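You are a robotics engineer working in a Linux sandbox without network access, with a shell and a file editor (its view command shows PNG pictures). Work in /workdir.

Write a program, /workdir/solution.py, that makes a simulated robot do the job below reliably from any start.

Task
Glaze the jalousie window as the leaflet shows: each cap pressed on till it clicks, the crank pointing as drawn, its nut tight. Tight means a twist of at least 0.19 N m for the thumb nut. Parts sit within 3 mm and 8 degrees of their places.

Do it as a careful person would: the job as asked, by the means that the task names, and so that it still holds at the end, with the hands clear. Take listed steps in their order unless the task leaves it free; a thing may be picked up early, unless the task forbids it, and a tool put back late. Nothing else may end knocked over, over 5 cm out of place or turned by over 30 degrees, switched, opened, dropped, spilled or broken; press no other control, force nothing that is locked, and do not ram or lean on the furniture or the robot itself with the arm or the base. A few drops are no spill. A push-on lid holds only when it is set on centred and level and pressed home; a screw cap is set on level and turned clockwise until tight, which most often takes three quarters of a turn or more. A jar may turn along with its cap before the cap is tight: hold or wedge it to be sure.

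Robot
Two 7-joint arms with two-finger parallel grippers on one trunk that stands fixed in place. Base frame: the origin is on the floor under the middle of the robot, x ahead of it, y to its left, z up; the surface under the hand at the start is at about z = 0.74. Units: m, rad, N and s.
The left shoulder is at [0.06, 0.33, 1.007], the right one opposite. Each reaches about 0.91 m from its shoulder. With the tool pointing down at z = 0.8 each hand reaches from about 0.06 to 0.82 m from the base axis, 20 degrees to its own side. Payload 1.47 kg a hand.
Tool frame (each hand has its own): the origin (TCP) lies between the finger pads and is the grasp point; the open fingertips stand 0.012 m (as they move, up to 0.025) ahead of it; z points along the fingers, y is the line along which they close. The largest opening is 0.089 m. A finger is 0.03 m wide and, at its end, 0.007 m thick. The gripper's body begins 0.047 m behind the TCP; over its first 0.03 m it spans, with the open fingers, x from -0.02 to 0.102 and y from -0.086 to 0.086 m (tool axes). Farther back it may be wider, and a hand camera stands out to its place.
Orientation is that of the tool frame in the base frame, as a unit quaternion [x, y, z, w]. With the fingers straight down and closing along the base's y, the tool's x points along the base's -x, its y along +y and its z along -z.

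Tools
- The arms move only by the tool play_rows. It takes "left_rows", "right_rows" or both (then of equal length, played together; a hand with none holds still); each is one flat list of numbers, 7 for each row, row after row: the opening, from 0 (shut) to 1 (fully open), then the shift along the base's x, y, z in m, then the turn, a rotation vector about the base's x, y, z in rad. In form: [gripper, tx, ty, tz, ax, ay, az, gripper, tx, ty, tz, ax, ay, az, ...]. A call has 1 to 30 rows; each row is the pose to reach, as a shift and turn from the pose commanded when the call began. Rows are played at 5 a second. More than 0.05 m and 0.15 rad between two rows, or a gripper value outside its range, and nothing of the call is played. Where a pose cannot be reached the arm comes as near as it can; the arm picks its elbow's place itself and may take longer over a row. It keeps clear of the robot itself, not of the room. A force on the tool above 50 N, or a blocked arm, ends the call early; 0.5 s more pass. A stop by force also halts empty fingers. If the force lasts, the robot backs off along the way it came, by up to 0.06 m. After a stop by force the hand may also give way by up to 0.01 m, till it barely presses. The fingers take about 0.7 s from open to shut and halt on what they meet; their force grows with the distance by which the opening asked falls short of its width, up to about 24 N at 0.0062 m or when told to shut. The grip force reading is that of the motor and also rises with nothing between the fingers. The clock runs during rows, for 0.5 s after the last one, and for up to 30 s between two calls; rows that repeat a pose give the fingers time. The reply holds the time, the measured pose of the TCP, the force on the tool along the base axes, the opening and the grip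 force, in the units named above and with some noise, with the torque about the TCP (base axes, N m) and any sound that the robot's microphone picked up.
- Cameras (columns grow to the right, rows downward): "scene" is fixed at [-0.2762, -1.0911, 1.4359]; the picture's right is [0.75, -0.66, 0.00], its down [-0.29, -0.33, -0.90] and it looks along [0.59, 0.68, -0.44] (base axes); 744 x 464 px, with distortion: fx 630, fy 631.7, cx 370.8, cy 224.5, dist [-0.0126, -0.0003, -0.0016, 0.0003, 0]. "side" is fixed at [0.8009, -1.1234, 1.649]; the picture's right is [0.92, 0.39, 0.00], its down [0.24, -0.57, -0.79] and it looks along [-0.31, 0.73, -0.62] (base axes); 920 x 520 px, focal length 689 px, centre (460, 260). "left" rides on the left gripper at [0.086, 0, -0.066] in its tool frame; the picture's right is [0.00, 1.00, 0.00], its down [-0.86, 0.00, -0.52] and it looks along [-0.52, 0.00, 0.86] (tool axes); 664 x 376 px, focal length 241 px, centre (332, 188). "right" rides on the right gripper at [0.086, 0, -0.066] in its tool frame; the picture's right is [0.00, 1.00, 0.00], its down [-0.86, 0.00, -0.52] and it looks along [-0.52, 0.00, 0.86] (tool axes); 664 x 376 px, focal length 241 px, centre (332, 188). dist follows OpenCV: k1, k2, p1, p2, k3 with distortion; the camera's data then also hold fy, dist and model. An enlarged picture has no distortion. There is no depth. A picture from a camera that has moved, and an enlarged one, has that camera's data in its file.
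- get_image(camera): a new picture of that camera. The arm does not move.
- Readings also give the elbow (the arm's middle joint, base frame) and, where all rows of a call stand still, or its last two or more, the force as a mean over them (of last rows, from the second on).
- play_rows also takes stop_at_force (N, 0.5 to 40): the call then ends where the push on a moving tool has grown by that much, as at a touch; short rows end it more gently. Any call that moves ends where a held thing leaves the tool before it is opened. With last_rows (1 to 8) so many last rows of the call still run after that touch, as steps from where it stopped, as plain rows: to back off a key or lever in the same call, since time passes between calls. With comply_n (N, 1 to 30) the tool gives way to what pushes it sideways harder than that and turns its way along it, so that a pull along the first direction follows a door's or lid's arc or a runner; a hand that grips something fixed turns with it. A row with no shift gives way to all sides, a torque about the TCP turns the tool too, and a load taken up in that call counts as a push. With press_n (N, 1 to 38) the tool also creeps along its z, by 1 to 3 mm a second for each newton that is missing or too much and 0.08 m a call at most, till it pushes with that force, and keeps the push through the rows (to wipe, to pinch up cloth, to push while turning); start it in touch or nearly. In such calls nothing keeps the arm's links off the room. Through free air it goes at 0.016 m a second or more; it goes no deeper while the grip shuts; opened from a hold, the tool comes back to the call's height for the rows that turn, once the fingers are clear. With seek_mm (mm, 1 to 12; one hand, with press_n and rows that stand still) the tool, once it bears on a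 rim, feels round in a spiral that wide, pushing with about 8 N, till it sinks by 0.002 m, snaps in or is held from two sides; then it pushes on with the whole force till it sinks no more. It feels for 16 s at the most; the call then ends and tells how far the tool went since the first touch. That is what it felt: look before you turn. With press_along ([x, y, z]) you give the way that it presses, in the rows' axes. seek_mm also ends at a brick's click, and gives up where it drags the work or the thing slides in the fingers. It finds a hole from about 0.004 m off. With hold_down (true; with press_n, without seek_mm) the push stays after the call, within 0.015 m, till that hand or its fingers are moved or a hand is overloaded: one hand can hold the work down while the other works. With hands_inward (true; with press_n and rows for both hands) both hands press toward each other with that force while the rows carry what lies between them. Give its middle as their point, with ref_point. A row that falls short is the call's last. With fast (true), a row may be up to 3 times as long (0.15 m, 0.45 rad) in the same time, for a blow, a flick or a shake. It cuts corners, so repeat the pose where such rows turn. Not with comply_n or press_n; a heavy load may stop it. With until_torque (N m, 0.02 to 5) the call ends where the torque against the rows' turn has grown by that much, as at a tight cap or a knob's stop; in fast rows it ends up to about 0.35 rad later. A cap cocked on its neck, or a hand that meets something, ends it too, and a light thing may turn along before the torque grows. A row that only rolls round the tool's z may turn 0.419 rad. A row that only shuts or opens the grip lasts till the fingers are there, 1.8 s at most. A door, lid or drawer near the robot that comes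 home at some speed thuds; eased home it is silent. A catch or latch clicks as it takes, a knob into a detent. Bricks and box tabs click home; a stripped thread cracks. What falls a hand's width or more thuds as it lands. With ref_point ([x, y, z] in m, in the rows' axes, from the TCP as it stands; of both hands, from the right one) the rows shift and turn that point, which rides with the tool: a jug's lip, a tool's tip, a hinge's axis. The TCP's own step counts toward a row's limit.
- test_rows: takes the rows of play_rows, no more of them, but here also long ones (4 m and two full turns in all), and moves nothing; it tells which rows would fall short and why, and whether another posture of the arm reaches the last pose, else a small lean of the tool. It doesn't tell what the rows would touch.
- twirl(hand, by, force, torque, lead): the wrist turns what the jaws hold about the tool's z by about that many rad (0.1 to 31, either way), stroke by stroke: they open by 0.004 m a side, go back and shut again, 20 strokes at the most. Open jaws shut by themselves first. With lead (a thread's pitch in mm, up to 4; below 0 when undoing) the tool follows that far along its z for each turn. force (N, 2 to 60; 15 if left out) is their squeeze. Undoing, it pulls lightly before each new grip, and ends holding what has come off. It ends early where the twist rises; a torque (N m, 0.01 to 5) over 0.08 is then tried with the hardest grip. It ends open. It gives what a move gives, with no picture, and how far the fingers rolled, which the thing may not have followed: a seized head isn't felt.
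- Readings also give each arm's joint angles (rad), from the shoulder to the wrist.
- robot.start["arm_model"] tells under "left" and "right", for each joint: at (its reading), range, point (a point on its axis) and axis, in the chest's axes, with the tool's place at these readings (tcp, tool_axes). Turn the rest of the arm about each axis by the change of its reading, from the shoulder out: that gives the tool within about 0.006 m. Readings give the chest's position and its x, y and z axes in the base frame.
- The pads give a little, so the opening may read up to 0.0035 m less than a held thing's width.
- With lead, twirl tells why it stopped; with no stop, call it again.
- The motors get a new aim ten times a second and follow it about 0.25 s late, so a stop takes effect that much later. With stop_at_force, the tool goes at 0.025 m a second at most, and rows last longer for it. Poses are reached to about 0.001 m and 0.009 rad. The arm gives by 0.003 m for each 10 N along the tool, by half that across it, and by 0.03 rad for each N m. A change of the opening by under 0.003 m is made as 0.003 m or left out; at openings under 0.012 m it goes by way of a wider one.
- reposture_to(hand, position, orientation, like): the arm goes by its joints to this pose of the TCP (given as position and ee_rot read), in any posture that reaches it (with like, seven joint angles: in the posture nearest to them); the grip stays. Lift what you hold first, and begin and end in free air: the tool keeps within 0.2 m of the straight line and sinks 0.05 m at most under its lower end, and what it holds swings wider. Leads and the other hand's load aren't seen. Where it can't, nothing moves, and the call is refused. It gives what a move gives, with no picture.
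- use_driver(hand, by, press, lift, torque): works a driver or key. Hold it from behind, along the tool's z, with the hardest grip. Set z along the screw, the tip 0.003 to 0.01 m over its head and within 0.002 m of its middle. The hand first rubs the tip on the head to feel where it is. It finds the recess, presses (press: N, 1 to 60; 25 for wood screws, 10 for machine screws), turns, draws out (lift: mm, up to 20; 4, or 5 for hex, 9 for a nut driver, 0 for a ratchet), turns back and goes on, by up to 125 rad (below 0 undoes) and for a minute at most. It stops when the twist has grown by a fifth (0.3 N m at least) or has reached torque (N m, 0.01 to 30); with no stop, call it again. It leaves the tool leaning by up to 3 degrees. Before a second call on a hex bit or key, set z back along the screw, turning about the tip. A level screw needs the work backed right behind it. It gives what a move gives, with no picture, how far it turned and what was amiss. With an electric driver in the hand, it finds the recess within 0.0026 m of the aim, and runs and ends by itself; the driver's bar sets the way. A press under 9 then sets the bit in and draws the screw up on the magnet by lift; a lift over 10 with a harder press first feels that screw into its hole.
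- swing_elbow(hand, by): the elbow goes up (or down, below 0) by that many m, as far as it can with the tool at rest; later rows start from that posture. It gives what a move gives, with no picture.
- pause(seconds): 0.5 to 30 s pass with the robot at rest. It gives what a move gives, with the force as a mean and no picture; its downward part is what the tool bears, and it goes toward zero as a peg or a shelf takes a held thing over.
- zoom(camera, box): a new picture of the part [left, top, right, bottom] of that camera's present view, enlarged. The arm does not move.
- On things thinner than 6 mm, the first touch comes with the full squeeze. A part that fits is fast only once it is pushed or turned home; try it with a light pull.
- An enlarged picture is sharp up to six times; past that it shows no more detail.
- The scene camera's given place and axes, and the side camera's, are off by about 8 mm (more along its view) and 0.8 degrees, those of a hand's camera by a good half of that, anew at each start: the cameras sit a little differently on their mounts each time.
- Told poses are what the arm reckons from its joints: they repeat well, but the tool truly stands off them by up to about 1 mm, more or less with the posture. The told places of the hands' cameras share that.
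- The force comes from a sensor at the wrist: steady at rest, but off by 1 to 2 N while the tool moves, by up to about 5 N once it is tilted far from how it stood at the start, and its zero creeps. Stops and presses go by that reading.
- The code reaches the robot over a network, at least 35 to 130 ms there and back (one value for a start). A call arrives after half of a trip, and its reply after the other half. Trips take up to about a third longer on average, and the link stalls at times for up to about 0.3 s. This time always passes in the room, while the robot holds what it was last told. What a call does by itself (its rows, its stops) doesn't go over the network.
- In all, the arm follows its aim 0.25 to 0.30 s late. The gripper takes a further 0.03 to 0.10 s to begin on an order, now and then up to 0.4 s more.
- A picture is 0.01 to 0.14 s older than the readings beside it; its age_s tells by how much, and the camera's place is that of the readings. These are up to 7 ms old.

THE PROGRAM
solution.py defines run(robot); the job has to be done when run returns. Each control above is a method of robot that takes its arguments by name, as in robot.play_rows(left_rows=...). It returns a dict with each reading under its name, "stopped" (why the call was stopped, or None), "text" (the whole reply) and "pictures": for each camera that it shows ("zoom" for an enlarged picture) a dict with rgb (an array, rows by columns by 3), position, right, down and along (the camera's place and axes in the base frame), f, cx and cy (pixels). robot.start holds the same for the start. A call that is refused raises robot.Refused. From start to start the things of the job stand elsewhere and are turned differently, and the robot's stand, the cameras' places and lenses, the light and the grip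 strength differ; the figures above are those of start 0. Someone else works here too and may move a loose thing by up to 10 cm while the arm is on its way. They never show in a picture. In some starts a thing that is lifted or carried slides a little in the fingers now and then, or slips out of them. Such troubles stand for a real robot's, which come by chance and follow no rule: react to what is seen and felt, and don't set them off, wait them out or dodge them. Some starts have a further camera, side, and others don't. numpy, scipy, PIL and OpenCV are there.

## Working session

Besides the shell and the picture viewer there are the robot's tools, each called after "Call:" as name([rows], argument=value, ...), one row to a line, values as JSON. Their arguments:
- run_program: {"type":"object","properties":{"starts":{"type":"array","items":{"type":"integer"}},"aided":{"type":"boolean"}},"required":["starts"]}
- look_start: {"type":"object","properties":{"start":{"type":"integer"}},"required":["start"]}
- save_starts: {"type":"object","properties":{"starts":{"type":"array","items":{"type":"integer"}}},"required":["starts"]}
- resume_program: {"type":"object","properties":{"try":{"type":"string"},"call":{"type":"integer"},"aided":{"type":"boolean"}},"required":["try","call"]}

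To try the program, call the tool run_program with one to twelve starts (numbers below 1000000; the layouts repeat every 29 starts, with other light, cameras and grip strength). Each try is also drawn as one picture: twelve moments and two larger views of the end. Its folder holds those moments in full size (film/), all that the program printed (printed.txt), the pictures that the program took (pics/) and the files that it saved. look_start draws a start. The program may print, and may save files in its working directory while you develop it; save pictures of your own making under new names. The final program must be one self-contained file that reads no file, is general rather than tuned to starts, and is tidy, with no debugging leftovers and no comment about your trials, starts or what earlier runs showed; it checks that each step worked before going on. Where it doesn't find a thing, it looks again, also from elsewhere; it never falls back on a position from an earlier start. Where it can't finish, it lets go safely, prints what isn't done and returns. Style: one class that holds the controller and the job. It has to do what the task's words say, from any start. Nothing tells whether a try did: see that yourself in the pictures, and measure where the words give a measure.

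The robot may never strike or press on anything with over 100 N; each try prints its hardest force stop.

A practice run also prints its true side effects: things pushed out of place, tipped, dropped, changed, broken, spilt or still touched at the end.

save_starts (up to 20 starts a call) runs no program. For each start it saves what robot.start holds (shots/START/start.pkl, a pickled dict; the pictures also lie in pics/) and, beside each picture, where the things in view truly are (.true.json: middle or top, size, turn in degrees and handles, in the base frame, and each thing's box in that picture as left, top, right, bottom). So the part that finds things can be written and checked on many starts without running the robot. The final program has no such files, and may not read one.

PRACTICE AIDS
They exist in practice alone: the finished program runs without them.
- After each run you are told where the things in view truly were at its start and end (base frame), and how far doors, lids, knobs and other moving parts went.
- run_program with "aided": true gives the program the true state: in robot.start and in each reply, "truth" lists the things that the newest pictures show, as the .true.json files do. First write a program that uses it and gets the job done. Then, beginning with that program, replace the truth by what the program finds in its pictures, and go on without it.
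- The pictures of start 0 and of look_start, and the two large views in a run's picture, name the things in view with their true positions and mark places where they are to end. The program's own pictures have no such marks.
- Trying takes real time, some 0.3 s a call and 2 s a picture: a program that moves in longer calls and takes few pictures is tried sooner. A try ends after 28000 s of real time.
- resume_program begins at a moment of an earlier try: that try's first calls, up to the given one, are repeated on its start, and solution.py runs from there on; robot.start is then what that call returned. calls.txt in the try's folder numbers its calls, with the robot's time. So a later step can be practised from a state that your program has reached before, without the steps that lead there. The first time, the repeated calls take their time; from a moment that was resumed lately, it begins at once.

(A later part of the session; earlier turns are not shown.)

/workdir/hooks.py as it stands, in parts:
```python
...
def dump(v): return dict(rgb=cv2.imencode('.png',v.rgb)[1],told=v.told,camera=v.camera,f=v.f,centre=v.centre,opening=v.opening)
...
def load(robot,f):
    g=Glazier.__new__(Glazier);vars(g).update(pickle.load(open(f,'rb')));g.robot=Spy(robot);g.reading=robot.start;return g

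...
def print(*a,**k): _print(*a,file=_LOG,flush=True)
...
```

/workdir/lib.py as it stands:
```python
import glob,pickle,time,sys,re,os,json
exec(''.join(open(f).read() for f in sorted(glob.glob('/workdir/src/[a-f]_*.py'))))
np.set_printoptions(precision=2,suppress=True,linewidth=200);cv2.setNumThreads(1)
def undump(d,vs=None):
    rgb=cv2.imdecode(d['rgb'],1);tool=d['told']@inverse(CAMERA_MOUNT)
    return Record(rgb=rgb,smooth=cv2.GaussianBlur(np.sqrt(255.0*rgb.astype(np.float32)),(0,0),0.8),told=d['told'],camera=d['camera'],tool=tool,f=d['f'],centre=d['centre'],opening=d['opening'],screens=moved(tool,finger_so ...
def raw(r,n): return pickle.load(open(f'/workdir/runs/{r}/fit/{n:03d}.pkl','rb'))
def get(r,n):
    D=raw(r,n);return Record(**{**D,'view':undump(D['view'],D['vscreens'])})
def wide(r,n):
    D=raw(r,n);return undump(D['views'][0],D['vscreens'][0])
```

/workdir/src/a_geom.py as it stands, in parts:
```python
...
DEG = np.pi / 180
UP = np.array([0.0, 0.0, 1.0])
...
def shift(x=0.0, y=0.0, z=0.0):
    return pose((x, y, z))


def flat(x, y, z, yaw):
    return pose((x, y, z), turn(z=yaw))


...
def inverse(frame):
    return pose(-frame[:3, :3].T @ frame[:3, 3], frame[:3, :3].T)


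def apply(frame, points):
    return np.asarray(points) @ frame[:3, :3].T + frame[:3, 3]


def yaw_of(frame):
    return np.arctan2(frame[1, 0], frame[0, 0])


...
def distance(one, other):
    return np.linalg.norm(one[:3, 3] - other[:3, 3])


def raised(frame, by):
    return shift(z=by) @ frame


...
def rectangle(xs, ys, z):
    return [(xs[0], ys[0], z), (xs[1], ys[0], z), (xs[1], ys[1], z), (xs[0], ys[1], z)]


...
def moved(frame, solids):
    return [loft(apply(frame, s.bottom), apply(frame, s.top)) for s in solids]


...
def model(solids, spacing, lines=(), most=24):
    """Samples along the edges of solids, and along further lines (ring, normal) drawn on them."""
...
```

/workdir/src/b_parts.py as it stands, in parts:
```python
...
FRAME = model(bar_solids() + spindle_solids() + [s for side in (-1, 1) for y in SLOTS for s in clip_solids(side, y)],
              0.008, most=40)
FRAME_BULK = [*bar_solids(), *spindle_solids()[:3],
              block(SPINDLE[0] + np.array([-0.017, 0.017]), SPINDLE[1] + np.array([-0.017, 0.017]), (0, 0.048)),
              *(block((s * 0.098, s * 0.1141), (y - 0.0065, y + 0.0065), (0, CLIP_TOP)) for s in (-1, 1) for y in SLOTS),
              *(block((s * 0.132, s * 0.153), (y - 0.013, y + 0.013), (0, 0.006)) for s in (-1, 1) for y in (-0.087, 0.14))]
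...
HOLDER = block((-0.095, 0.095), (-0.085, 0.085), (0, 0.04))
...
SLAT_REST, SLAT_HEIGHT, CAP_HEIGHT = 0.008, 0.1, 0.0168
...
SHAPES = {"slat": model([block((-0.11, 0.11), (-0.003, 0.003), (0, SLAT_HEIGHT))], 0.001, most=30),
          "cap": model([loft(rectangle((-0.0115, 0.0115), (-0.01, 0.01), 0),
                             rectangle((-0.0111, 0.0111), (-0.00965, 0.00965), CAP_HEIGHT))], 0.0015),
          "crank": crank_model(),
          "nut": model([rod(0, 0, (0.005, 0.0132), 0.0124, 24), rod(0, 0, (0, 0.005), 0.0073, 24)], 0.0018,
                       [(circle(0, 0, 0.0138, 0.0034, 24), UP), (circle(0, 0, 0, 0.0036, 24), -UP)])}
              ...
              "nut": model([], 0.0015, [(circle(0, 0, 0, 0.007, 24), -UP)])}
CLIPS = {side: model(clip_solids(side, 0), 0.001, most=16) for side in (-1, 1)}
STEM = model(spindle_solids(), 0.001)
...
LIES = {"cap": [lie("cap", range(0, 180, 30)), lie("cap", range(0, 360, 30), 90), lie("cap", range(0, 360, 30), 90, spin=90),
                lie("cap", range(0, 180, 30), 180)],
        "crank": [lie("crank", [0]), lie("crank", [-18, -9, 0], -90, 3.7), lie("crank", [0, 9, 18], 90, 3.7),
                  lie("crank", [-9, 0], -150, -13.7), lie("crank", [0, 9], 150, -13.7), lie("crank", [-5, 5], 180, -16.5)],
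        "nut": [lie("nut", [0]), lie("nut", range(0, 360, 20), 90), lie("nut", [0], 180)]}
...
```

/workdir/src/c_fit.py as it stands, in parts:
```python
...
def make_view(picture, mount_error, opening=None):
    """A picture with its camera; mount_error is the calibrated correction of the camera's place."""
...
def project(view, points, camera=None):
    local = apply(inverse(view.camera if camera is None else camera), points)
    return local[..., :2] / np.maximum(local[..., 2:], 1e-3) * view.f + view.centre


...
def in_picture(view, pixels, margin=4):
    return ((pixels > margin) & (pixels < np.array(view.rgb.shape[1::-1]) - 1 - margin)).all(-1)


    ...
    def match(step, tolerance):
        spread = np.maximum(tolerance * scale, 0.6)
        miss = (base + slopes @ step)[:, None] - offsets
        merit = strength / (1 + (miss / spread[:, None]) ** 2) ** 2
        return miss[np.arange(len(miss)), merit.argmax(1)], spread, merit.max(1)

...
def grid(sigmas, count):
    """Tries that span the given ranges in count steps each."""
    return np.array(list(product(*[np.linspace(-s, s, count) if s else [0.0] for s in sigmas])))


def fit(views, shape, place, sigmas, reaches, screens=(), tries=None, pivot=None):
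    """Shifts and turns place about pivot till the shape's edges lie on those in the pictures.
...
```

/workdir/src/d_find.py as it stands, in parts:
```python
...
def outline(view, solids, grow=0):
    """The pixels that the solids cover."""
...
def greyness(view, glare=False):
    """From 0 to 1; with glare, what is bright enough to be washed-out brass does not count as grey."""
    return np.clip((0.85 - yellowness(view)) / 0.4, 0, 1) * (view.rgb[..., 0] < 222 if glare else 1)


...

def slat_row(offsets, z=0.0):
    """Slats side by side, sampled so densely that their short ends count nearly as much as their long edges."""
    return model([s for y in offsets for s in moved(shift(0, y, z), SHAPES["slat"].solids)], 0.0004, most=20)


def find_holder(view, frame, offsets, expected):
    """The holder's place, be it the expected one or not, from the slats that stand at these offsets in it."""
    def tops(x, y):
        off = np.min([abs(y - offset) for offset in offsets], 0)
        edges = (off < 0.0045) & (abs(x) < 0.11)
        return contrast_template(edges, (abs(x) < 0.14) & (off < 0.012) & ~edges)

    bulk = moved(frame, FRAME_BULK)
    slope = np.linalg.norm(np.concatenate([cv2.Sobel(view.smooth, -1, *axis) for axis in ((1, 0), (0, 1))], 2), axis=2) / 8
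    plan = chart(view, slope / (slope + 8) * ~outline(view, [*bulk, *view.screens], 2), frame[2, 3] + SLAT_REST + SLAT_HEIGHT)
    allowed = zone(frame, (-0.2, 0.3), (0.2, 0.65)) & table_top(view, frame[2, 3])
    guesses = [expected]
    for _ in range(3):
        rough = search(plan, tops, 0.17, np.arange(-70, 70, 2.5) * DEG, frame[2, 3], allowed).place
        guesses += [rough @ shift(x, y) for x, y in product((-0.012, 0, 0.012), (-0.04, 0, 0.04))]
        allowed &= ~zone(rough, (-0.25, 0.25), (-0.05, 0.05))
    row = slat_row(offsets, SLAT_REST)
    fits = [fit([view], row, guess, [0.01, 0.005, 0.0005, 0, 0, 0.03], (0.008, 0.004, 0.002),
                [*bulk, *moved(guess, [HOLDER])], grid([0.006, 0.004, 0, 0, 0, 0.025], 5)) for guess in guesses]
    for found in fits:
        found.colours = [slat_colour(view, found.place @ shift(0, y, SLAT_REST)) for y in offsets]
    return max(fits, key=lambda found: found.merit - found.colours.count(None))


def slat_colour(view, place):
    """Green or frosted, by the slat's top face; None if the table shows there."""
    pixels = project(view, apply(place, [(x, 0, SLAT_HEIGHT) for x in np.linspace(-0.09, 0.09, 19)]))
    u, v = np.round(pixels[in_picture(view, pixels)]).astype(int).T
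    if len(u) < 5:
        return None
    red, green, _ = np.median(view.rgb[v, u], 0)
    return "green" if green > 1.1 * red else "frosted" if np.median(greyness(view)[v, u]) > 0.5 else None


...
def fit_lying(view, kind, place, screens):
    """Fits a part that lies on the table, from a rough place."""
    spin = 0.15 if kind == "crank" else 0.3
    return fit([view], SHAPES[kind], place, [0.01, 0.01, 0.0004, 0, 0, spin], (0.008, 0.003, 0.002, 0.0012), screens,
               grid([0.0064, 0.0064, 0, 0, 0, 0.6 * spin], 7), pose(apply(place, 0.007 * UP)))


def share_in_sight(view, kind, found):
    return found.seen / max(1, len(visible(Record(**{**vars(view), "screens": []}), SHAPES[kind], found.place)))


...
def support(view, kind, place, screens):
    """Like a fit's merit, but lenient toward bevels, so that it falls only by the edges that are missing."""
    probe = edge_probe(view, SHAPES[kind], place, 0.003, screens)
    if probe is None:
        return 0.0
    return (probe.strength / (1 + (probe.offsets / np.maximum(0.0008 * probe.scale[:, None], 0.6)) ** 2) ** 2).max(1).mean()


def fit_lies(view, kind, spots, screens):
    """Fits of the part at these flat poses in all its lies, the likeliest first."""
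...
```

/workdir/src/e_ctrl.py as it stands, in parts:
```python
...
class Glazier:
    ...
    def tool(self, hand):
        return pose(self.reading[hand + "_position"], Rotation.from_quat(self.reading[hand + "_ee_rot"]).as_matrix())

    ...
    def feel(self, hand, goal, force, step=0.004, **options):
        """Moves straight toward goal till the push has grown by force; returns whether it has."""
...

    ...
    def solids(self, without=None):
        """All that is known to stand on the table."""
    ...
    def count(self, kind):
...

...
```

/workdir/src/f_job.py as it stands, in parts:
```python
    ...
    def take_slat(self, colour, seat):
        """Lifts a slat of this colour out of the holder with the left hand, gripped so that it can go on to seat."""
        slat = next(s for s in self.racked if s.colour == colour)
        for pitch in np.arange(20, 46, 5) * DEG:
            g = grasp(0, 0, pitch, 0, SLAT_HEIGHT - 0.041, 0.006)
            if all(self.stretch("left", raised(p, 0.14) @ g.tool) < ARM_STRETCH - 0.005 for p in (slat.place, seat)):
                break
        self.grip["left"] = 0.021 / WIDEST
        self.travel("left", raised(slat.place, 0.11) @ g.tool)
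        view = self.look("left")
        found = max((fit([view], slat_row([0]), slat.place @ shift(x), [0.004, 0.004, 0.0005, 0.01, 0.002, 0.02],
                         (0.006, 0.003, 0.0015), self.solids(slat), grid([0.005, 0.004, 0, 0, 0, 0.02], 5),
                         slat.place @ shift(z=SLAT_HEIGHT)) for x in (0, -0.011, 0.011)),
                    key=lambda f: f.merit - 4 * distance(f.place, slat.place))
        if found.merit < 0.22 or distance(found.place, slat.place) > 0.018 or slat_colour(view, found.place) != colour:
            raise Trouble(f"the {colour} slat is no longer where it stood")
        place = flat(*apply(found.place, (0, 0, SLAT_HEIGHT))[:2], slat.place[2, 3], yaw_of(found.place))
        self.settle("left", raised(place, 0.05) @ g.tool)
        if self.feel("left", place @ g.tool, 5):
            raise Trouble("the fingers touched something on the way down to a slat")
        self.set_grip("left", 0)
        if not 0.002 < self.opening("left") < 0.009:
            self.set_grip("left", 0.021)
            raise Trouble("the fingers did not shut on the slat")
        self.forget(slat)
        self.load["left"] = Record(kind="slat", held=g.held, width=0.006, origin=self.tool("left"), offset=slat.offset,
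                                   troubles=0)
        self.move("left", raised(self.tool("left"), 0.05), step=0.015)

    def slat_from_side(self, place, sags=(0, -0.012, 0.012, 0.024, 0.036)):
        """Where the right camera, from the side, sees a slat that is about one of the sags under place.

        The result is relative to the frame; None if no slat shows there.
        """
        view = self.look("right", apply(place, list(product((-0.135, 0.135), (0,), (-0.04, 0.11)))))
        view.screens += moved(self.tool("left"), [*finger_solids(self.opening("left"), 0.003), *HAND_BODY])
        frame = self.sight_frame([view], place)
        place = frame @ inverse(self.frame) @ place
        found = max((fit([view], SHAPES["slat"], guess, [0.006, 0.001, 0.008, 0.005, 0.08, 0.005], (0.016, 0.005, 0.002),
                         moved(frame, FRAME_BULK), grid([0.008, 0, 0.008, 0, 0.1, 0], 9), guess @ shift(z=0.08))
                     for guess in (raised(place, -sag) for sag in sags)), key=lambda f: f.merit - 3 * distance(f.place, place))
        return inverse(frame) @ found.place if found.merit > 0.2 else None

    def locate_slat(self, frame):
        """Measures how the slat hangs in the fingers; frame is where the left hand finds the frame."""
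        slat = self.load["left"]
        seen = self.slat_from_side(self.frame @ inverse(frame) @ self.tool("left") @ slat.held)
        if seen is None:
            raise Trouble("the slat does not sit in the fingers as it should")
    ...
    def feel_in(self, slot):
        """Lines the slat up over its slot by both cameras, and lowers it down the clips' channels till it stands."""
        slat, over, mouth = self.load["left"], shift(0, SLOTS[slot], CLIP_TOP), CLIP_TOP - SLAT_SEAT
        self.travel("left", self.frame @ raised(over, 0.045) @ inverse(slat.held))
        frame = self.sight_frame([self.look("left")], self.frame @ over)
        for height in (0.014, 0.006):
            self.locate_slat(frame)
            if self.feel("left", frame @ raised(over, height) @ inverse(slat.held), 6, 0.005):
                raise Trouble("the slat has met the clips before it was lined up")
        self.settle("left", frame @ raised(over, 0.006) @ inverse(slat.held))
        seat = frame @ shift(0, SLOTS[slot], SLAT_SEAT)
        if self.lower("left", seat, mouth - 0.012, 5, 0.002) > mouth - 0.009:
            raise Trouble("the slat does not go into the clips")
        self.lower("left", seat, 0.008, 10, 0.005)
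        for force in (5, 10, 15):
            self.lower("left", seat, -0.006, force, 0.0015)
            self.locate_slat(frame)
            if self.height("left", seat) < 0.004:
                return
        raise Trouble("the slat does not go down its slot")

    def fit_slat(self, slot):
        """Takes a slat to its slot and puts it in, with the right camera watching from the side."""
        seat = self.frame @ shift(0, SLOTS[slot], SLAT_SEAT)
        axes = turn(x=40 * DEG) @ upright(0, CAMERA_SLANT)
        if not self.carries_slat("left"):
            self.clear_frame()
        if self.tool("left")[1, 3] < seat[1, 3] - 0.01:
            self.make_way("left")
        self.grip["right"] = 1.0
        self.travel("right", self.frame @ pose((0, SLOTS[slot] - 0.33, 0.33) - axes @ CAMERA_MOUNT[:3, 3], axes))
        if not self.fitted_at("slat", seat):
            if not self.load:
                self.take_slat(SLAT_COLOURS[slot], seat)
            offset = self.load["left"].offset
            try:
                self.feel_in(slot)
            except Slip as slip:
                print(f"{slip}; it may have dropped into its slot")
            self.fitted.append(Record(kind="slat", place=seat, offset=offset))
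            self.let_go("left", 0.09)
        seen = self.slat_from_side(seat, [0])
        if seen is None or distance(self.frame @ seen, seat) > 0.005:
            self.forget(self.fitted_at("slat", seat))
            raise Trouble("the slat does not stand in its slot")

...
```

```bash
cd /workdir && cp -r src old/src_1145 && cat t41.py | head -30; cat > t46.py <<'E'
exec(open('lib.py').read())
def prof(v,P):
    px=project(v,apply(P,[(x,0,SLAT_HEIGHT) for x in np.linspace(-.09,.09,19)]));u,w=np.round(px[in_picture(v,px)]).astype(int).T
    return np.percentile(greyness(v)[w,u],10),np.median(v.rgb[w,u],0)
rows=[];close=[]
for d in sorted(glob.glob('runs/04[48]_start*')):
    try: G=pickle.load(open(f'{d}/clearing_the_frame.pkl','rb'))
    except Exception: continue
    v=wide(d[5:],3)
    for s in G['racked']:
        p,c=prof(v,s.place);rows.append((round(p,2),d[5:],s.colour,round(c[1]/c[0],2)))
    for j in sorted(glob.glob(f'{d}/pics/*_left.json')):
        J=json.load(open(j))
        if not 0.98<J['position'][2]<1.08: continue
        v=make_view(dict(J,rgb=cv2.imread(j[:-4]+'png')[...,::-1]),G['mount_error']['left'],0.021)
        for slat in G['racked']:
            L=inverse(slat.place)@v.tool
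            if abs(L[1,3])<0.003 and abs(L[0,3])<0.03 and abs(L[1,1])>0.999:
                scr=moved(G['frame'],FRAME_BULK)+moved(G['holder'],[HOLDER])
                f=fit([v], SHAPES['slat'], slat.place, [0.0005, 0.004, 0.0005, 0.01, 0.001, 0.02],(0.006, 0.003, 0.0015), scr, grid([0, 0.004, 0, 0, 0, 0.02], 7),slat.place @ shift(z=SLAT_HEIGHT))
                T=inverse(slat.place)@f.place@shift(z=.1)
                wrong=max(fit([v], SHAPES['slat'], slat.place@shift(0,y), [0.0005, 0.004, 0.0005, 0.01, 0.001, 0.02],(0.006, 0.003, 0.0015), scr, grid([0, 0.004, 0, 0, 0, 0.02], 7),slat.place @ shift(0,y,SLAT_HEIGHT)).merit for y in (-.02,.02,.012,-.012))
                close.append((round(f.merit,2),round(wrong,2),round(prof(v,f.place)[0],2),d[5:],j[-13:-10],round(T[1,3]*1e3,1),round(yaw_of(T)/DEG,1),round(prof(v,f.place@shift(.04))[0],2),round(prof(v,f.place@shift(-.04))[0],2)))
F=lambda r:' '.join(map(str,r))
print('\n'.join(map(F,sorted(rows)[:8])));print('ratio',min(r[3] for r in rows if r[2]=='green'),max(r[3] for r in rows if r[2]!='green'))
print('\n'.join(map(F,sorted(close)[:8])));print();print('\n'.join(map(F,sorted(close,key=lambda r:r[2])[:4])));print();print('\n'.join(map(F,sorted(close,key=lambda r:-r[1])[:4])));print();print('\n'.join(map(F,sorted(close,key=lambda r:-abs(r[5]))[:4])))
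print(np.mean([r[7]<.5 for r in close]),np.mean([r[8]<.5 for r in close]))
E
export OMP_NUM_THREADS=1 OPENBLAS_NUM_THREADS=1; python3 t46.py
```

```text
"""find_holder regression on all logged views."""
exec(open('/workdir/lib.py').read())
import os
cv2.setNumThreads(1)
for d in sorted(glob.glob('runs/0[34][0-9]_*'))[int(sys.argv[1])::2]:
    if not os.path.exists(d+'/clearing_the_frame.pkl'): continue
    S=pickle.load(open(d+'/clearing_the_frame.pkl','rb'));done=0;seen=set();out=[]
    for l in open(d+'/log.txt'):
        if l.startswith('== slat'): done+=1;S=pickle.load(open(d+f'/slat_{done}.pkl','rb'))
        m=re.match(r'\s+fit#(\d+) \[(\d+)\] find_holder',l)
        if m and m[2] not in seen and len(seen)<9:
            seen.add(m[2]);v=wide(d[5:],int(m[1]));off=[y for y in HOLDER_SLOTS if y not in [p.offset for p in S['fitted']]]
            if not off: continue
            h=find_holder(v,S['frame'],off,S['frame']@shift(.04,.38));out.append(f"{len(off)}:m{h.merit:.2f} d{distance(h.place,S['holder'])*1e3:.0f}{'' if sorted(map(str,h.colours))==sorted(SLAT_COLOURS[-len(off):]) else ' COL'}")
    print(d[5:],*out,sep=' | ',flush=True)
0.99 048_start100 green 1.36
1.0 044_start87 frosted 0.91
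1.0 044_start87 frosted 0.91
1.0 044_start87 green 1.53
1.0 044_start87 green 1.53
1.0 044_start88 frosted 0.89
1.0 044_start88 frosted 0.91
1.0 044_start88 green 1.3
ratio 1.22 0.96
0.18 0.16 1.0 048_start127 254 -0.6 -0.1 0.8 0.92
0.2 0.33 1.0 048_start129 200 0.1 0.2 0.13 1.0
0.21 0.43 1.0 048_start128 166 0.2 0.3 0.28 1.0
0.25 0.36 1.0 044_start88 213 0.1 0.4 0.51 0.0
0.26 0.31 1.0 048_start129 229 1.0 -0.1 0.36 1.0
0.27 0.32 1.0 044_start88 183 -0.0 -0.2 0.41 0.0
0.29 0.38 1.0 044_start90 231 0.3 -0.1 0.8 0.99
0.29 0.39 1.0 044_start97 165 0.5 -0.1 0.45 0.8

0.35 0.44 1.0 044_start87 162 0.2 -0.0 0.23 1.0
0.45 0.43 1.0 044_start87 193 0.6 -0.0 0.58 0.56
0.59 0.51 1.0 044_start87 223 0.2 -0.0 0.36 1.0
0.59 0.51 1.0 044_start87 253 0.9 -0.1 0.68 0.8

0.45 0.59 1.0 044_start92 248 -0.9 -0.1 0.8 0.51
0.68 0.59 1.0 044_start92 303 -0.4 -0.1 0.8 0.67
0.36 0.59 1.0 048_start130 242 0.1 -0.0 0.0 0.8
0.47 0.58 1.0 044_start91 215 0.2 -0.1 0.5 0.68

0.61 0.31 1.0 044_start97 252 3.6 -0.1 0.45 0.52
0.51 0.52 1.0 048_start126 301 3.1 0.1 0.25 0.64
0.69 0.53 1.0 044_start97 224 1.7 -0.0 0.8 0.66
0.55 0.5 1.0 048_start126 272 1.7 0.1 0.31 0.43
0.40816326530612246 0.21428571428571427
```

```bash
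cd /workdir && python3 - <<'E'
import re
def sub(f,a,b):
    s=open(f).read();assert s.count(a)==1,(f,a,s.count(a));open(f,'w').write(s.replace(a,b))
sub('src/b_parts.py','CLIPS = {side','''SLAT_TOP = model([], 0.006, [(np.array(rectangle((-0.11, 0.11), (-0.003, 0.003), SLAT_HEIGHT)), UP)], most=36)
CLIPS = {side''')
sub('src/d_find.py','''    pixels = project(view, apply(place, [(x, 0, SLAT_HEIGHT) for x in np.linspace(-0.09, 0.09, 19)]))
    u, v = np.round(pixels[in_picture(view, pixels)]).astype(int).T
    if len(u) < 5:
        return None
    red, green, _ = np.median(view.rgb[v, u], 0)
    return "green" if green > 1.1 * red else "frosted" if np.median(greyness(view)[v, u]) > 0.5 else None
''','''    pixels = project(view, apply(place, [(x, 0, SLAT_HEIGHT) for x in np.linspace(-0.1, 0.1, 21)]))
    u, v = np.round(pixels[in_picture(view, pixels)]).astype(int).T
    if len(u) < 5 or np.percentile(greyness(view)[v, u], 10) < 0.5:
        return None
    red, green, _ = np.median(view.rgb[v, u], 0)
    return "green" if green > 1.1 * red else "frosted"
''')
sub('src/d_find.py','''def slat_row(offsets, z=0.0):
    """Slats side by side, sampled so densely that their short ends count nearly as much as their long edges."""
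    return model([s for y in offsets for s in moved(shift(0, y, z), SHAPES["slat"].solids)], 0.0004, most=20)


''','')
sub('src/d_find.py','''    row = slat_row(offsets, SLAT_REST)
''','''    row = model([s for y in offsets for s in moved(shift(0, y, SLAT_REST), SHAPES["slat"].solids)], 0.0004, most=20)
''')
sub('src/f_job.py','''        found = max((fit([view], slat_row([0]), slat.place @ shift(x), [0.004, 0.004, 0.0005, 0.01, 0.002, 0.02],
                         (0.006, 0.003, 0.0015), self.solids(slat), grid([0.005, 0.004, 0, 0, 0, 0.02], 5),
                         slat.place @ shift(z=SLAT_HEIGHT)) for x in (0, -0.011, 0.011)),
                    key=lambda f: f.merit - 4 * distance(f.place, slat.place))
        if found.merit < 0.22 or distance(found.place, slat.place) > 0.018 or slat_colour(view, found.place) != colour:
''','''        found = fit([view], SLAT_TOP, slat.place, [0, 0.004, 0.001, 0, 0, 0.02], (0.006, 0.003, 0.0015),
                    tries=grid([0, 0.005, 0, 0, 0, 0.02], 9), pivot=slat.place @ shift(z=SLAT_HEIGHT))
        if found.merit < 0.25 or slat_colour(view, found.place) != colour:
''')
sub('src/f_job.py','''        place = flat(*apply(found.place, (0, 0, SLAT_HEIGHT))[:2], slat.place[2, 3], yaw_of(found.place))
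''','''        place = flat(*found.place[:2, 3], slat.place[2, 3], yaw_of(found.place))
''')
sub('src/f_job.py','''    def slat_from_side(self, place, sags=(0, -0.012, 0.012, 0.024, 0.036)):
        """Where the right camera, from the side, sees a slat that is about one of the sags under place.
''','''    def slat_from_side(self, place, slides=(0,), sags=(0,)):
        """Where the right camera, from the side, sees a slat that is off place by about one of the slides and sags.
''')
sub('src/f_job.py','''                     for guess in (raised(place, -sag) for sag in sags)), key=lambda f: f.merit - 3 * distance(f.place, place))
        return inverse(frame) @ found.place if found.merit > 0.2 else None

    def locate_slat(self, frame):
        """Measures how the slat hangs in the fingers; frame is where the left hand finds the frame."""
        slat = self.load["left"]
        seen = self.slat_from_side(self.frame @ inverse(frame) @ self.tool("left") @ slat.held)
''','''                     for guess in (place @ shift(slide, 0, -sag) for slide, sag in product(slides, sags))),
                    key=lambda f: f.merit - 3 * distance(f.place, place))
        return inverse(frame) @ found.place if found.merit > 0.14 else None

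    def locate_slat(self, frame, slides=(0,)):
        """Measures how the slat hangs in the fingers; frame is where the left hand finds the frame."""
        slat = self.load["left"]
        seen = self.slat_from_side(self.frame @ inverse(frame) @ self.tool("left") @ slat.held, slides, 0.012 * np.arange(-1, 4))
''')
sub('src/f_job.py','''            self.locate_slat(frame)
            if self.feel("left", frame''','''            self.locate_slat(frame, 0.014 * np.arange(-2, 3))
            if self.feel("left", frame''')
sub('src/f_job.py','self.slat_from_side(seat, [0])','self.slat_from_side(seat)')
E
sed -i "s/fit(\[v\], SHAPES\['slat'\], slat.place, \[0.0005, 0.004, 0.0005, 0.01, 0.001, 0.02\],(0.006, 0.003, 0.0015), scr, grid(\[0, 0.004, 0, 0, 0, 0.02\], 7)/fit([v], SLAT_TOP, slat.place, [0, 0.004, 0.001, 0, 0, 0.02],(0.006, 0.003, 0.0015), (), grid([0, 0.005, 0, 0, 0, 0.02], 9)/; s/fit(\[v\], SHAPES\['slat'\], slat.place@shift(0,y), \[0.0005, 0.004, 0.0005, 0.01, 0.001, 0.02\],(0.006, 0.003, 0.0015), scr, grid(\[0, 0.004, 0, 0, 0, 0.02\], 7)/fit([v], SLAT_TOP, slat.place@shift(0,y), [0, 0.004, 0.001, 0, 0, 0.02],(0.006, 0.003, 0.0015), (), grid([0, 0.005, 0, 0, 0, 0.02], 9)/; s/(-.02,.02,.012,-.012)/(-.02,.02)/; s/np.linspace(-.09,.09,19)/np.linspace(-.1,.1,21)/" t46.py; export OMP_NUM_THREADS=1 OPENBLAS_NUM_THREADS=1; python3 t46.py
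```

```text
1.0 044_start87 frosted 0.91
1.0 044_start87 frosted 0.91
1.0 044_start87 green 1.53
1.0 044_start87 green 1.53
1.0 044_start88 frosted 0.89
1.0 044_start88 frosted 0.91
1.0 044_start88 green 1.3
1.0 044_start88 green 1.31
ratio 1.21 0.96
0.18 0.26 1.0 048_start128 166 0.2 0.3 0.0 1.0
0.21 0.25 1.0 044_start88 183 -0.1 -0.2 0.0 0.0
0.21 0.26 1.0 048_start127 254 0.6 -0.0 0.0 1.0
0.21 0.26 1.0 048_start129 200 0.4 -0.1 0.0 1.0
0.23 0.24 1.0 048_start129 229 1.0 -0.2 0.0 1.0
0.23 0.28 1.0 044_start88 213 0.7 -0.2 0.0 0.0
0.25 0.23 1.0 048_start101 182 -0.2 0.0 0.29 0.0
0.26 0.25 1.0 044_start97 165 0.4 -0.1 0.0 0.0

0.33 0.27 1.0 044_start87 162 0.2 -0.0 0.0 1.0
0.4 0.27 1.0 044_start87 193 0.6 -0.0 0.0 0.65
0.6 0.08 1.0 044_start87 223 0.2 -0.0 0.0 1.0
0.62 0.08 1.0 044_start87 253 0.9 -0.1 0.0 1.0

0.45 0.3 1.0 044_start91 155 -0.0 -0.1 0.0 0.0
0.5 0.3 1.0 044_start91 184 0.5 0.1 0.0 0.0
0.34 0.3 1.0 048_start119 264 -0.2 -0.0 0.0 1.0
0.33 0.3 1.0 048_start130 158 -0.1 0.1 0.0 0.0

0.65 0.09 1.0 044_start97 252 3.6 -0.1 0.0 0.0
0.57 0.08 1.0 048_start126 301 3.1 0.1 0.0 0.0
0.74 0.08 1.0 044_start97 224 1.7 -0.0 0.0 0.0
0.57 0.08 1.0 048_start126 272 1.7 0.1 0.0 0.0
0.9591836734693877 0.4489795918367347
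```

```bash
cd /workdir && sed -i 's/if found.merit < 0.25 or slat_colour(view, found.place) != colour:/if found.merit < 0.12 or slat_colour(view, found.place) != colour:/' src/f_job.py && cat t42.py && export OMP_NUM_THREADS=1 OPENBLAS_NUM_THREADS=1 && python3 t42.py 044 048 | cut -c1-220; (timeout 500 python3 t41.py 0 > t41_0.out & timeout 500 python3 t41.py 1 > t41_1.out; wait); cat t41_?.out | wc -l; grep COL t41_?.out | cut -c1-200
```

```text
"""Distribution of merits per kind of fit, and of the last twists."""
import glob,re,sys,numpy as np,collections
M=collections.defaultdict(list)
for d in sorted(sum((glob.glob(f'runs/{r}_*') for r in sys.argv[1:]),[])):
    kind='';best={}
    for l in open(d+'/log.txt'):
        if m:=re.match(r' take \[\d+\] \w+ (\w+)',l): kind=m[1]
        if m:=re.match(r'\s+fit#(\d+) \[(\d+)\] (\w+) m(\S+) n(\d+)',l):
            k=m[3]+(' '+kind if m[3] in('fit_lying','check_load','aim','confirm') else '')
            best[k,m[2]]=max(best.get((k,m[2]),(0,)),(float(m[4]),d[5:]+'#'+m[1]))
    for (k,_),v in best.items(): M[k].append(v)
for k,v in sorted(M.items()):
    v.sort();print(f'{k:18}',len(v),np.percentile([a for a,_ in v],[2,10,50]).round(2),[f'{a} {b[4:].replace("start","")}' for a,b in v[:5]])
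aim cap            184 [0.21 0.24 0.32] ['0.15 128#198', '0.19 88#164', '0.19 129#200', '0.2 88#154', '0.21 93#176']
aim crank          23 [0.21 0.26 0.33] ['0.19 93#181', '0.23 90#183', '0.26 129#215', '0.27 88#203', '0.27 130#187']
aim nut            23 [0.21 0.24 0.35] ['0.19 93#186', '0.24 87#169', '0.24 88#208', '0.25 129#220', '0.27 99#221']
check_load cap     184 [0.29 0.36 0.59] ['0.27 89#155', '0.27 90#152', '0.28 95#139', '0.28 119#222', '0.3 129#204']
check_load crank   23 [0.33 0.38 0.48] ['0.31 93#180', '0.36 88#202', '0.37 129#214', '0.4 95#179', '0.41 90#182']
check_load nut     24 [0.1  0.13 0.23] ['0.07 92#191', '0.13 92#193', '0.13 101#188', '0.13 118#255', '0.14 120#265']
confirm cap        184 [0.54 0.58 0.66] ['0.48 130#183', '0.5 130#162', '0.51 128#209', '0.53 118#217', '0.55 98#199']
confirm crank      23 [0.2  0.25 0.35] ['0.19 129#216', '0.22 88#204', '0.25 90#184', '0.25 93#182', '0.28 92#188']
confirm nut        46 [0.35 0.4  0.47] ['0.34 128#239', '0.35 93#187', '0.36 88#209', '0.37 119#269', '0.4 87#170']
find_holder        78 [0.15 0.17 0.4 ] ['0.14 97#178', '0.14 97#301', '0.15 97#123', '0.15 97#228', '0.16 97#138']
find_window        48 [0.2  0.24 0.31] ['0.19 88#1', '0.2 129#1', '0.21 88#2', '0.22 128#1', '0.24 94#1']
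fit_lying cap      292 [0.41 0.48 0.55] ['0.0 91#144', '0.0 130#168', '0.0 99#197', '0.38 95#47', '0.4 98#53']
fit_lying crank    48 [0.21 0.33 0.46] ['0.0 120#72', '0.22 88#195', '0.3 120#252', '0.31 90#41', '0.32 88#200']
fit_lying nut      31 [0.23 0.36 0.41] ['0.07 96#27', '0.33 130#189', '0.36 87#166', '0.36 95#41', '0.36 99#218']
side               390 [0.25 0.32 0.44] ['0.19 92#57', '0.23 90#97', '0.23 100#103', '0.23 119#151', '0.24 97#67']
sight_frame        948 [0.21 0.25 0.33] ['0.19 88#101', '0.19 88#107', '0.19 88#109', '0.19 88#49', '0.2 88#39']
67
t41_0.out:044_start97 | 4:m0.44 d1 | 4:m0.33 d0 | 1:m0.51 d5 | 1:m0.30 d377 COL | 1:m0.16 d242 | 1:m0.21 d278 | 1:m0.53 d5 | 1:m0.24 d246 COL | 1:m0.29 d377 COL
```

```bash
cd /workdir && cat > t47.py <<'E'
"""merits of wrong fits"""
exec(open('lib.py').read())
import collections
M=collections.defaultdict(list);rng=np.random.default_rng(0)
for d in sorted(glob.glob('runs/04[48]_start*'))[int(sys.argv[1])::2]:
    kind='';r=d[5:];cnt=collections.Counter()
    for l in open(d+'/log.txt'):
        if m:=re.match(r' take \[\d+\] \w+ (\w+)',l): kind=m[1]
        if m:=re.match(r'\s+fit#(\d+) \[(\d+)\] (\w+) m(\S+) n(\d+)',l):
            n,who=int(m[1]),m[3];cnt[who,kind]+=1
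            if cnt[who,kind]>1 or who not in('find_window','confirm','sight_frame','fit_lying','aim','check_load'): continue
            D=raw(r,n);v=undump(D['views'][0],D['vscreens'][0]);P=D['found']
            if who=='find_window':
                for off in (flat(.03,0,0,0),flat(0,.035,0,0),flat(0,0,0,.15),flat(.03,.089,0,0),flat(0,.089,0,0)):
                    f=fit([v], FRAME, P@off, [0.01, 0.01, 0.005, 0, 0, 0.03], (0.014, 0.006, 0.003),tries=grid([0.008, 0.008, 0.006, 0, 0, 0.025], 5))
                    if distance(f.place,P)>.004 or abs(yaw_of(f.place)-yaw_of(P))>.01: M[who].append((f.merit,float(m[4])))
            elif who=='confirm':
                sw=.12*(kind=='crank')
                for off in ((flat(0,0,0,.6),flat(0,0,0,-.6),flat(0,0,0,1.2),flat(0,0,0,-1.2)) if kind=='crank' else (shift(.03),shift(0,.03),shift(0,-.03))):
                    f=fit([v], SHAPES[kind], P@off, [0.002, 0.002, 0.004, 0.05, 0.08, 0.08 * (kind != "nut")],(0.005, 0.002, 0.001), D['screens'], grid([0.002, 0.002, 0.006, 0, sw, sw], 5))
                    M[who+' '+kind].append((f.merit,float(m[4])))
            elif who=='fit_lying':
                for off in (shift(0,.03),shift(0,-.03),flat(0,0,0,.7) if kind=='crank' else shift(.03)):
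                    f=fit_lying(v,kind,P@off,D['screens']);M[who+' '+kind].append((f.merit*(distance(f.place,P@off)<.005),float(m[4])))
pickle.dump(M,open(f't47_{sys.argv[1]}.pkl','wb'))
E
export OMP_NUM_THREADS=1 OPENBLAS_NUM_THREADS=1; (timeout 500 python3 t47.py 0 & timeout 500 python3 t47.py 1; wait); python3 - <<'E'
import pickle,numpy as np
A,B=[pickle.load(open(f'/workdir/t47_{i}.pkl','rb')) for i in (0,1)]
for k in A:
    x=np.array(A[k]+B[k]);print(k,len(x),np.percentile(x[:,0],[50,75,90,97,100]).round(2),'ratio max',(x[:,0]/np.maximum(x[:,1],.1)).max().round(2))
E
```

```text
find_window 120 [0.11 0.16 0.21 0.24 0.27] ratio max 0.78
fit_lying cap 72 [0.   0.23 0.33 0.37 0.39] ratio max 0.85
confirm cap 69 [0.04 0.26 0.38 0.54 0.55] ratio max 0.84
fit_lying crank 69 [0.01 0.13 0.34 0.39 0.41] ratio max 0.95
confirm crank 92 [0.18 0.22 0.23 0.25 0.27] ratio max 1.01
fit_lying nut 69 [0.   0.   0.   0.03 0.04] ratio max 0.44
confirm nut 69 [0.09 0.12 0.16 0.18 0.23] ratio max 0.53
```

```bash
cd /workdir && grep -B3 "is not where it was put" runs/*/log.txt | grep -E "confirm|not where" | cut -c1-150 | head -30; grep -h "may have dropped" runs/*/log.txt | sort | uniq -c; cat runs/0[3-9]*/log.txt | grep -vE "^\s|^==|^The window" | sed 's/^[^:]*: //' | cut -c1-90 | sort | uniq -c | sort -rn | head -40
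```

```text
runs/030_start37/log.txt-   fit#216 [579] confirm m0.22 n195 d [-1.2  1.5  1.4  0.3  4.4 -0.2]
runs/030_start37/log.txt:the crank: the crank is not where it was put
runs/039_start40/log.txt-    seen = self.confirm(crank)
runs/039_start40/log.txt-  File "solution.py", line 1576, in confirm
runs/039_start40/log.txt:    raise Trouble(f"the {part.kind} is not where it was put")
runs/039_start40/log.txt:<run_path>.Trouble: the crank is not where it was put
    107 no part that is needed is in sight and in reach
     40 the crank cannot be gripped the right way
     36 TUMBLED crank
     28 the cap slipped from the fingers
     28 a crank is no longer where it lay
     24 TUMBLED nut
     22 it found no way there; nothing moved
     22 a nut is no longer where it lay
     19 a cap is no longer where it lay
     17 the crank slipped from the fingers
     14 1.138924606084815 is not a number from 0 to 1
     13 FAILED crank
     12 the slats are not in sight
      9 the slat does not sit in the fingers as it should
      9 the left hand did not get through: out of reach
      8 the nut cannot be gripped the right way
      8 the fingers did not shut on the cap
      7 the nut slipped from the fingers
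      6 there is no free place for the crank
      6 near cap 4, the crank, the thumb nut
      6 GOT nut in 12 s
      5 the thumb nut
      5 the slat does not go down its slot
      5 the crank, the thumb nut
      4 the slat slipped from the fingers
      4 the slat does not go into the clips
      4 Traceback (most recent call last):
      4 GOT crank in 12 s
      4 
      3 the right hand did not get through: out of reach
      3 the fingers touched something on the way down to a crank
      3 the cap does not go on
      3 slat 4, far cap 1, far cap 2, far cap 3, far cap 4, near cap 1, near cap 2, near cap 3, ne
      3 out of reach
      3 INJECT skew 4
      2 the fingers did not shut on the nut
      2 the crank is not where it was put
      2 INJECT plan {4, 'crank'} 4
      2 INJECT plan {'nut', 7} -5
      2 INJECT plan {'nut', 6} 0
```

```bash
cd /workdir && cat > t48.py <<'E'
"""best merits in recognise: accepted and rejected"""
exec(open('lib.py').read())
out=[]
for d in sorted(glob.glob('runs/04[0348]_start*'))[int(sys.argv[1])::2]:
    r=d[5:];seen=set()
    for l in open(d+'/log.txt'):
        if m:=re.match(r'\s+part#(\d+) (crank|nut) (lie \d|none) \[(.*?)\]',l):
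            key=(m[2],m[3],tuple(np.round(np.array(m[4].split()[:2],float)/15)))
            if key in seen: continue
            seen.add(key)
            D=get(r,int(m[1]));v=D.view;kind=m[2]
            if m[3]=='lie 0':
                f=max((fit_lying(v,kind,s@LIES[kind][0].place,D.screens) for s in D.spots),key=lambda f:f.merit)
            else: f=fit_lies(v,kind,D.spots,D.screens)[0]
            px=outline(v,moved(f.place,SHAPES[kind].solids))&~outline(v,[*D.screens,*v.screens])
            out.append((kind,m[3],round(f.merit,2),round(support(v,kind,f.place,D.screens),2),round(float(greyness(v,kind=='nut')[px].mean()),2) if px.any() else -1,round(share_in_sight(v,kind,f),2),r,m[1]))
pickle.dump(out,open(f't48_{sys.argv[1]}.pkl','wb'))
E
export OMP_NUM_THREADS=1 OPENBLAS_NUM_THREADS=1; (timeout 550 python3 t48.py 0 & timeout 550 python3 t48.py 1; wait); python3 - <<'E'
import pickle,numpy as np
A=sum([pickle.load(open(f'/workdir/t48_{i}.pkl','rb')) for i in (0,1)],[])
for k in('crank','nut'):
    T=sorted([a for a in A if a[0]==k and a[1]!='none'],key=lambda a:a[2]);N=sorted([a for a in A if a[0]==k and a[1]=='none'],key=lambda a:-a[2])
    print(k,len(T),len(N))
    for a in T[:8]+N[:12]: print('  ',*a)
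E
```

```text
crank 87 9
   crank lie 0 0.24 0.42 0.87 0.98 040_start59 218
   crank lie 0 0.24 0.43 0.87 1.0 040_start59 229
   crank lie 3 0.27 0.49 0.72 1.0 040_start59 269
   crank lie 2 0.31 0.59 0.65 0.88 040_start69 213
   crank lie 0 0.31 0.66 0.79 1.0 044_start98 215
   crank lie 3 0.36 0.58 0.93 1.0 040_start69 216
   crank lie 0 0.36 0.62 0.9 0.9 048_start130 32
   crank lie 0 0.37 0.65 0.78 1.0 044_start87 24
   crank none 0.33 0.56 0.74 1.0 040_start59 222
   crank none 0.29 0.62 0.9 0.89 040_start59 224
   crank none 0.27 0.52 0.72 0.97 040_start59 214
   crank none 0.26 0.49 0.54 0.88 040_start59 216
   crank none 0.21 0.47 0.61 1.0 040_start59 227
   crank none 0.13 0.16 0.33 1.0 040_start63 25
   crank none 0.13 0.16 0.39 1.0 040_start69 40
   crank none 0.11 0.18 0.56 1.0 040_start59 221
   crank none 0.04 0.07 0.86 0.99 040_start59 39
nut 75 20
   nut lie 1 0.07 0.14 0.05 1.02 040_start71 249
   nut lie 1 0.19 0.3 0.0 1.0 040_start61 264
   nut lie 1 0.19 0.25 0.22 1.01 040_start71 258
   nut lie 1 0.2 0.37 0.0 1.0 043_start62 233
   nut lie 1 0.2 0.26 0.25 1.0 040_start71 205
   nut lie 1 0.21 0.32 0.0 1.0 040_start71 211
   nut lie 1 0.22 0.34 0.0 1.0 040_start61 221
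   nut lie 1 0.24 0.32 0.0 1.0 040_start71 272
   nut none 0.4 0.63 0.0 1.0 040_start60 222
   nut none 0.39 0.63 0.0 1.0 040_start58 220
   nut none 0.23 0.33 0.01 1.02 040_start61 228
   nut none 0.22 0.29 0.04 0.99 040_start61 243
   nut none 0.21 0.31 0.0 1.0 040_start71 200
   nut none 0.2 0.23 0.21 0.97 040_start71 237
   nut none 0.17 0.27 0.04 1.0 040_start61 285
   nut none 0.17 0.21 0.22 1.09 040_start71 204
   nut none 0.16 0.19 0.0 0.99 040_start71 244
   nut none 0.15 0.17 0.0 1.0 040_start71 201
   nut none 0.14 0.23 0.26 1.0 040_start71 221
   nut none 0.12 0.23 0.0 1.0 040_start61 282
```

```bash
cd /workdir && for f in runs/*/log.txt; do if ! grep -q INJECT $f; then grep -B2 "slipped from" $f | grep -E "left the tool|slipped|lifted| take" | sed "s#^#${f:5:13} #" | cut -c1-260; fi; done | head -70
```

```text
013_start0/lo     raise Trouble(f"the {self.load[hand].kind} slipped from the fingers")
013_start0/lo <run_path>.Trouble: the crank slipped from the fingers
014_start0/lo    [51] play_rows {'fast': False} STOP stopped in row 1 (right hand): the held thing left the tool; the commanded pose is now the measured one []
014_start0/lo TROUBLE the crank slipped from the fingers
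015_start0/lo     raise Trouble(f"the {self.load[hand].kind} slipped from the fingers")
015_start0/lo <run_path>.Trouble: the nut slipped from the fingers
029_start6/lo    lifted t= 545.4 23.0 28.1 [-0.6, -0.4, -0.1]
029_start6/lo    [454] t=551.7 play_rows {'stop_at_force': 2.5} STOP stopped in row 16 (right hand): the held thing left the tool; the commanded pose is now the measured one []
029_start6/lo near cap 4: the cap slipped from the fingers
029_start7/lo    lifted t= 484.0 24.5 27.9 [0.9, -1.3, -0.3]
029_start7/lo    [403] t=487.9 play_rows {'fast': True} STOP stopped in row 16 (right hand): the held thing left the tool; the commanded pose is now the measured one ['heard: thud']
029_start7/lo the crank: the crank slipped from the fingers
030_start39/l    [98] t=95.9 play_rows {'fast': False} STOP stopped in row 1 (right hand): the held thing left the tool; the commanded pose is now the measured one []
030_start39/l clearing the frame: the cap slipped from the fingers
030_start39/l    lifted t= 647.8 24.4 28.3 [0.1, 0.5, 0.7]
030_start39/l    [539] t=650.3 play_rows {'fast': True} STOP stopped in row 10 (right hand): the held thing left the tool; the commanded pose is now the measured one ['heard: thud']
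030_start39/l the crank: the crank slipped from the fingers
030_start41/l    lifted t= 505.7 24.9 1.2 [-0.4, 0.4, -0.2]
030_start41/l    [432] t=506.6 play_rows {'fast': True} STOP stopped in row 1 (right hand): the held thing left the tool; the commanded pose is now the measured one []
030_start41/l the thumb nut: the nut slipped from the fingers
030_start43/l    fit#58 [164] take_slat m0.32 n72 d [-0.4 -0.2 -0.1 -0.  -0.   0.3]
030_start43/l    [170] t=196.0 play_rows {'fast': False} STOP stopped in row 4 (left hand): the held thing left the tool; the commanded pose is now the measured one []
030_start43/l slat 2: the slat slipped from the fingers
034_start40/l    lifted t= 420.1 19.2 1.4 [-0.1, 0.2, -0.5]
034_start40/l    [307] t=421.0 play_rows {'fast': True} STOP stopped in row 1 (right hand): the held thing left the tool; the commanded pose is now the measured one []
034_start40/l far cap 1: the cap slipped from the fingers
036_start29/l    [81] t=98.1 play_rows {'fast': True} STOP stopped in row 6 (right hand): the held thing left the tool; the commanded pose is now the measured one ['heard: thud']
036_start29/l clearing the frame: the cap slipped from the fingers
036_start29/l    [344] t=453.3 play_rows {'fast': True} STOP stopped in row 12 (right hand): the held thing left the tool; the commanded pose is now the measured one ['heard: thud']
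036_start29/l near cap 1: the cap slipped from the fingers
036_start31/l    lifted t= 100.2 22.9 27.7 [0.4, 0.3, 0.0]
036_start31/l    [90] t=104.5 play_rows {'fast': True} STOP stopped in row 18 (right hand): the held thing left the tool; the commanded pose is now the measured one ['heard: thud']
036_start31/l clearing the frame: the cap slipped from the fingers
036_start32/l    [62] t=67.7 play_rows {'fast': False} STOP stopped in row 1 (right hand): the held thing left the tool; the commanded pose is now the measured one []
036_start32/l clearing the frame: the crank slipped from the fingers
036_start33/l    [271] t=362.0 play_rows {'fast': False} STOP stopped in row 1 (left hand): the held thing left the tool; the commanded pose is now the measured one []
036_start33/l far cap 1: the cap slipped from the fingers
041_start7/lo    [237] t=360.5 play_rows {'fast': True} STOP stopped in row 1 (right hand): the held thing left the tool; the commanded pose is now the measured one []
041_start7/lo tumble the crank slipped from the fingers
041_start7/lo    lifted t= 793.8 12.1 27.8 [0.8, -0.5, -0.4]
041_start7/lo    [519] t=799.1 play_rows {'stop_at_force': 2.5} STOP stopped in row 11 (right hand): the held thing left the tool; the commanded pose is now the measured one []
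041_start7/lo fetch crank: the crank slipped from the fingers
041_start7/lo    lifted t= 1576.2 12.1 28.1 [0.7, -0.6, -1.3]
041_start7/lo    [1059] t=1579.3 play_rows {'stop_at_force': 2.5} STOP stopped in row 1 (right hand): the held thing left the tool; the commanded pose is now the measured one []
041_start7/lo fetch crank: the crank slipped from the fingers
041_start7/lo    [1097] t=1633.7 play_rows {'fast': False} STOP stopped in row 1 (right hand): the held thing left the tool; the commanded pose is now the measured one []
041_start7/lo fetch crank: the crank slipped from the fingers
042_start7/lo    lifted t= 407.3 12.1 28.2 [0.9, -0.7, -0.6]
042_start7/lo    [278] t=410.0 play_rows {'fast': True} STOP stopped in row 10 (right hand): the held thing left the tool; the commanded pose is now the measured one ['heard: thud']
042_start7/lo fetch crank: the crank slipped from the fingers
042_start7/lo    [594] t=863.8 play_rows {'fast': False} STOP stopped in row 1 (right hand): the held thing left the tool; the commanded pose is now the measured one []
042_start7/lo fetch crank: the crank slipped from the fingers
044_start88/l    lifted t= 584.7 24.4 27.6 [0.1, 0.5, -1.1]
044_start88/l    [438] t=586.4 play_rows {'fast': True} STOP stopped in row 6 (right hand): the held thing left the tool; the commanded pose is now the measured one ['heard: thud']
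044_start88/l the crank: the crank slipped from the fingers
044_start88/l    lifted t= 606.6 12.0 27.9 [0.3, -0.2, -1.3]
044_start88/l    [454] t=609.0 play_rows {'fast': True} STOP stopped in row 9 (right hand): the held thing left the tool; the commanded pose is now the measured one []
044_start88/l the crank: the crank slipped from the fingers
044_start97/l    lifted t= 106.1 20.0 21.8 [-0.1, 0.6, -0.2]
044_start97/l    [80] t=108.9 play_rows {'fast': True} STOP stopped in row 10 (right hand): the held thing left the tool; the commanded pose is now the measured one ['heard: thud']
044_start97/l clearing the frame: the cap slipped from the fingers
044_start97/l    [224] t=315.7 play_rows {'fast': False} STOP stopped in row 4 (left hand): the held thing left the tool; the commanded pose is now the measured one []
044_start97/l slat 4: the slat slipped from the fingers
044_start98/l    lifted t= 425.3 20.0 27.8 [-0.2, -0.2, -0.3]
044_start98/l    [299] t=427.8 play_rows {'fast': True} STOP stopped in row 8 (right hand): the held thing left the tool; the commanded pose is now the measured one ['heard: thud, thud']
044_start98/l far cap 1: the cap slipped from the fingers
044_start98/l    lifted t= 803.7 24.4 27.7 [0.4, 0.3, -0.4]
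044_start98/l    [565] t=805.6 play_rows {'fast': True} STOP stopped in row 7 (right hand): the held thing left the tool; the commanded pose is now the measured one ['heard: thud']
044_start98/l the crank: the crank slipped from the fingers
045_start97/l    [36] t=367.4 play_rows {'fast': False} STOP stopped in row 4 (left hand): the held thing left the tool; the commanded pose is now the measured one []
```

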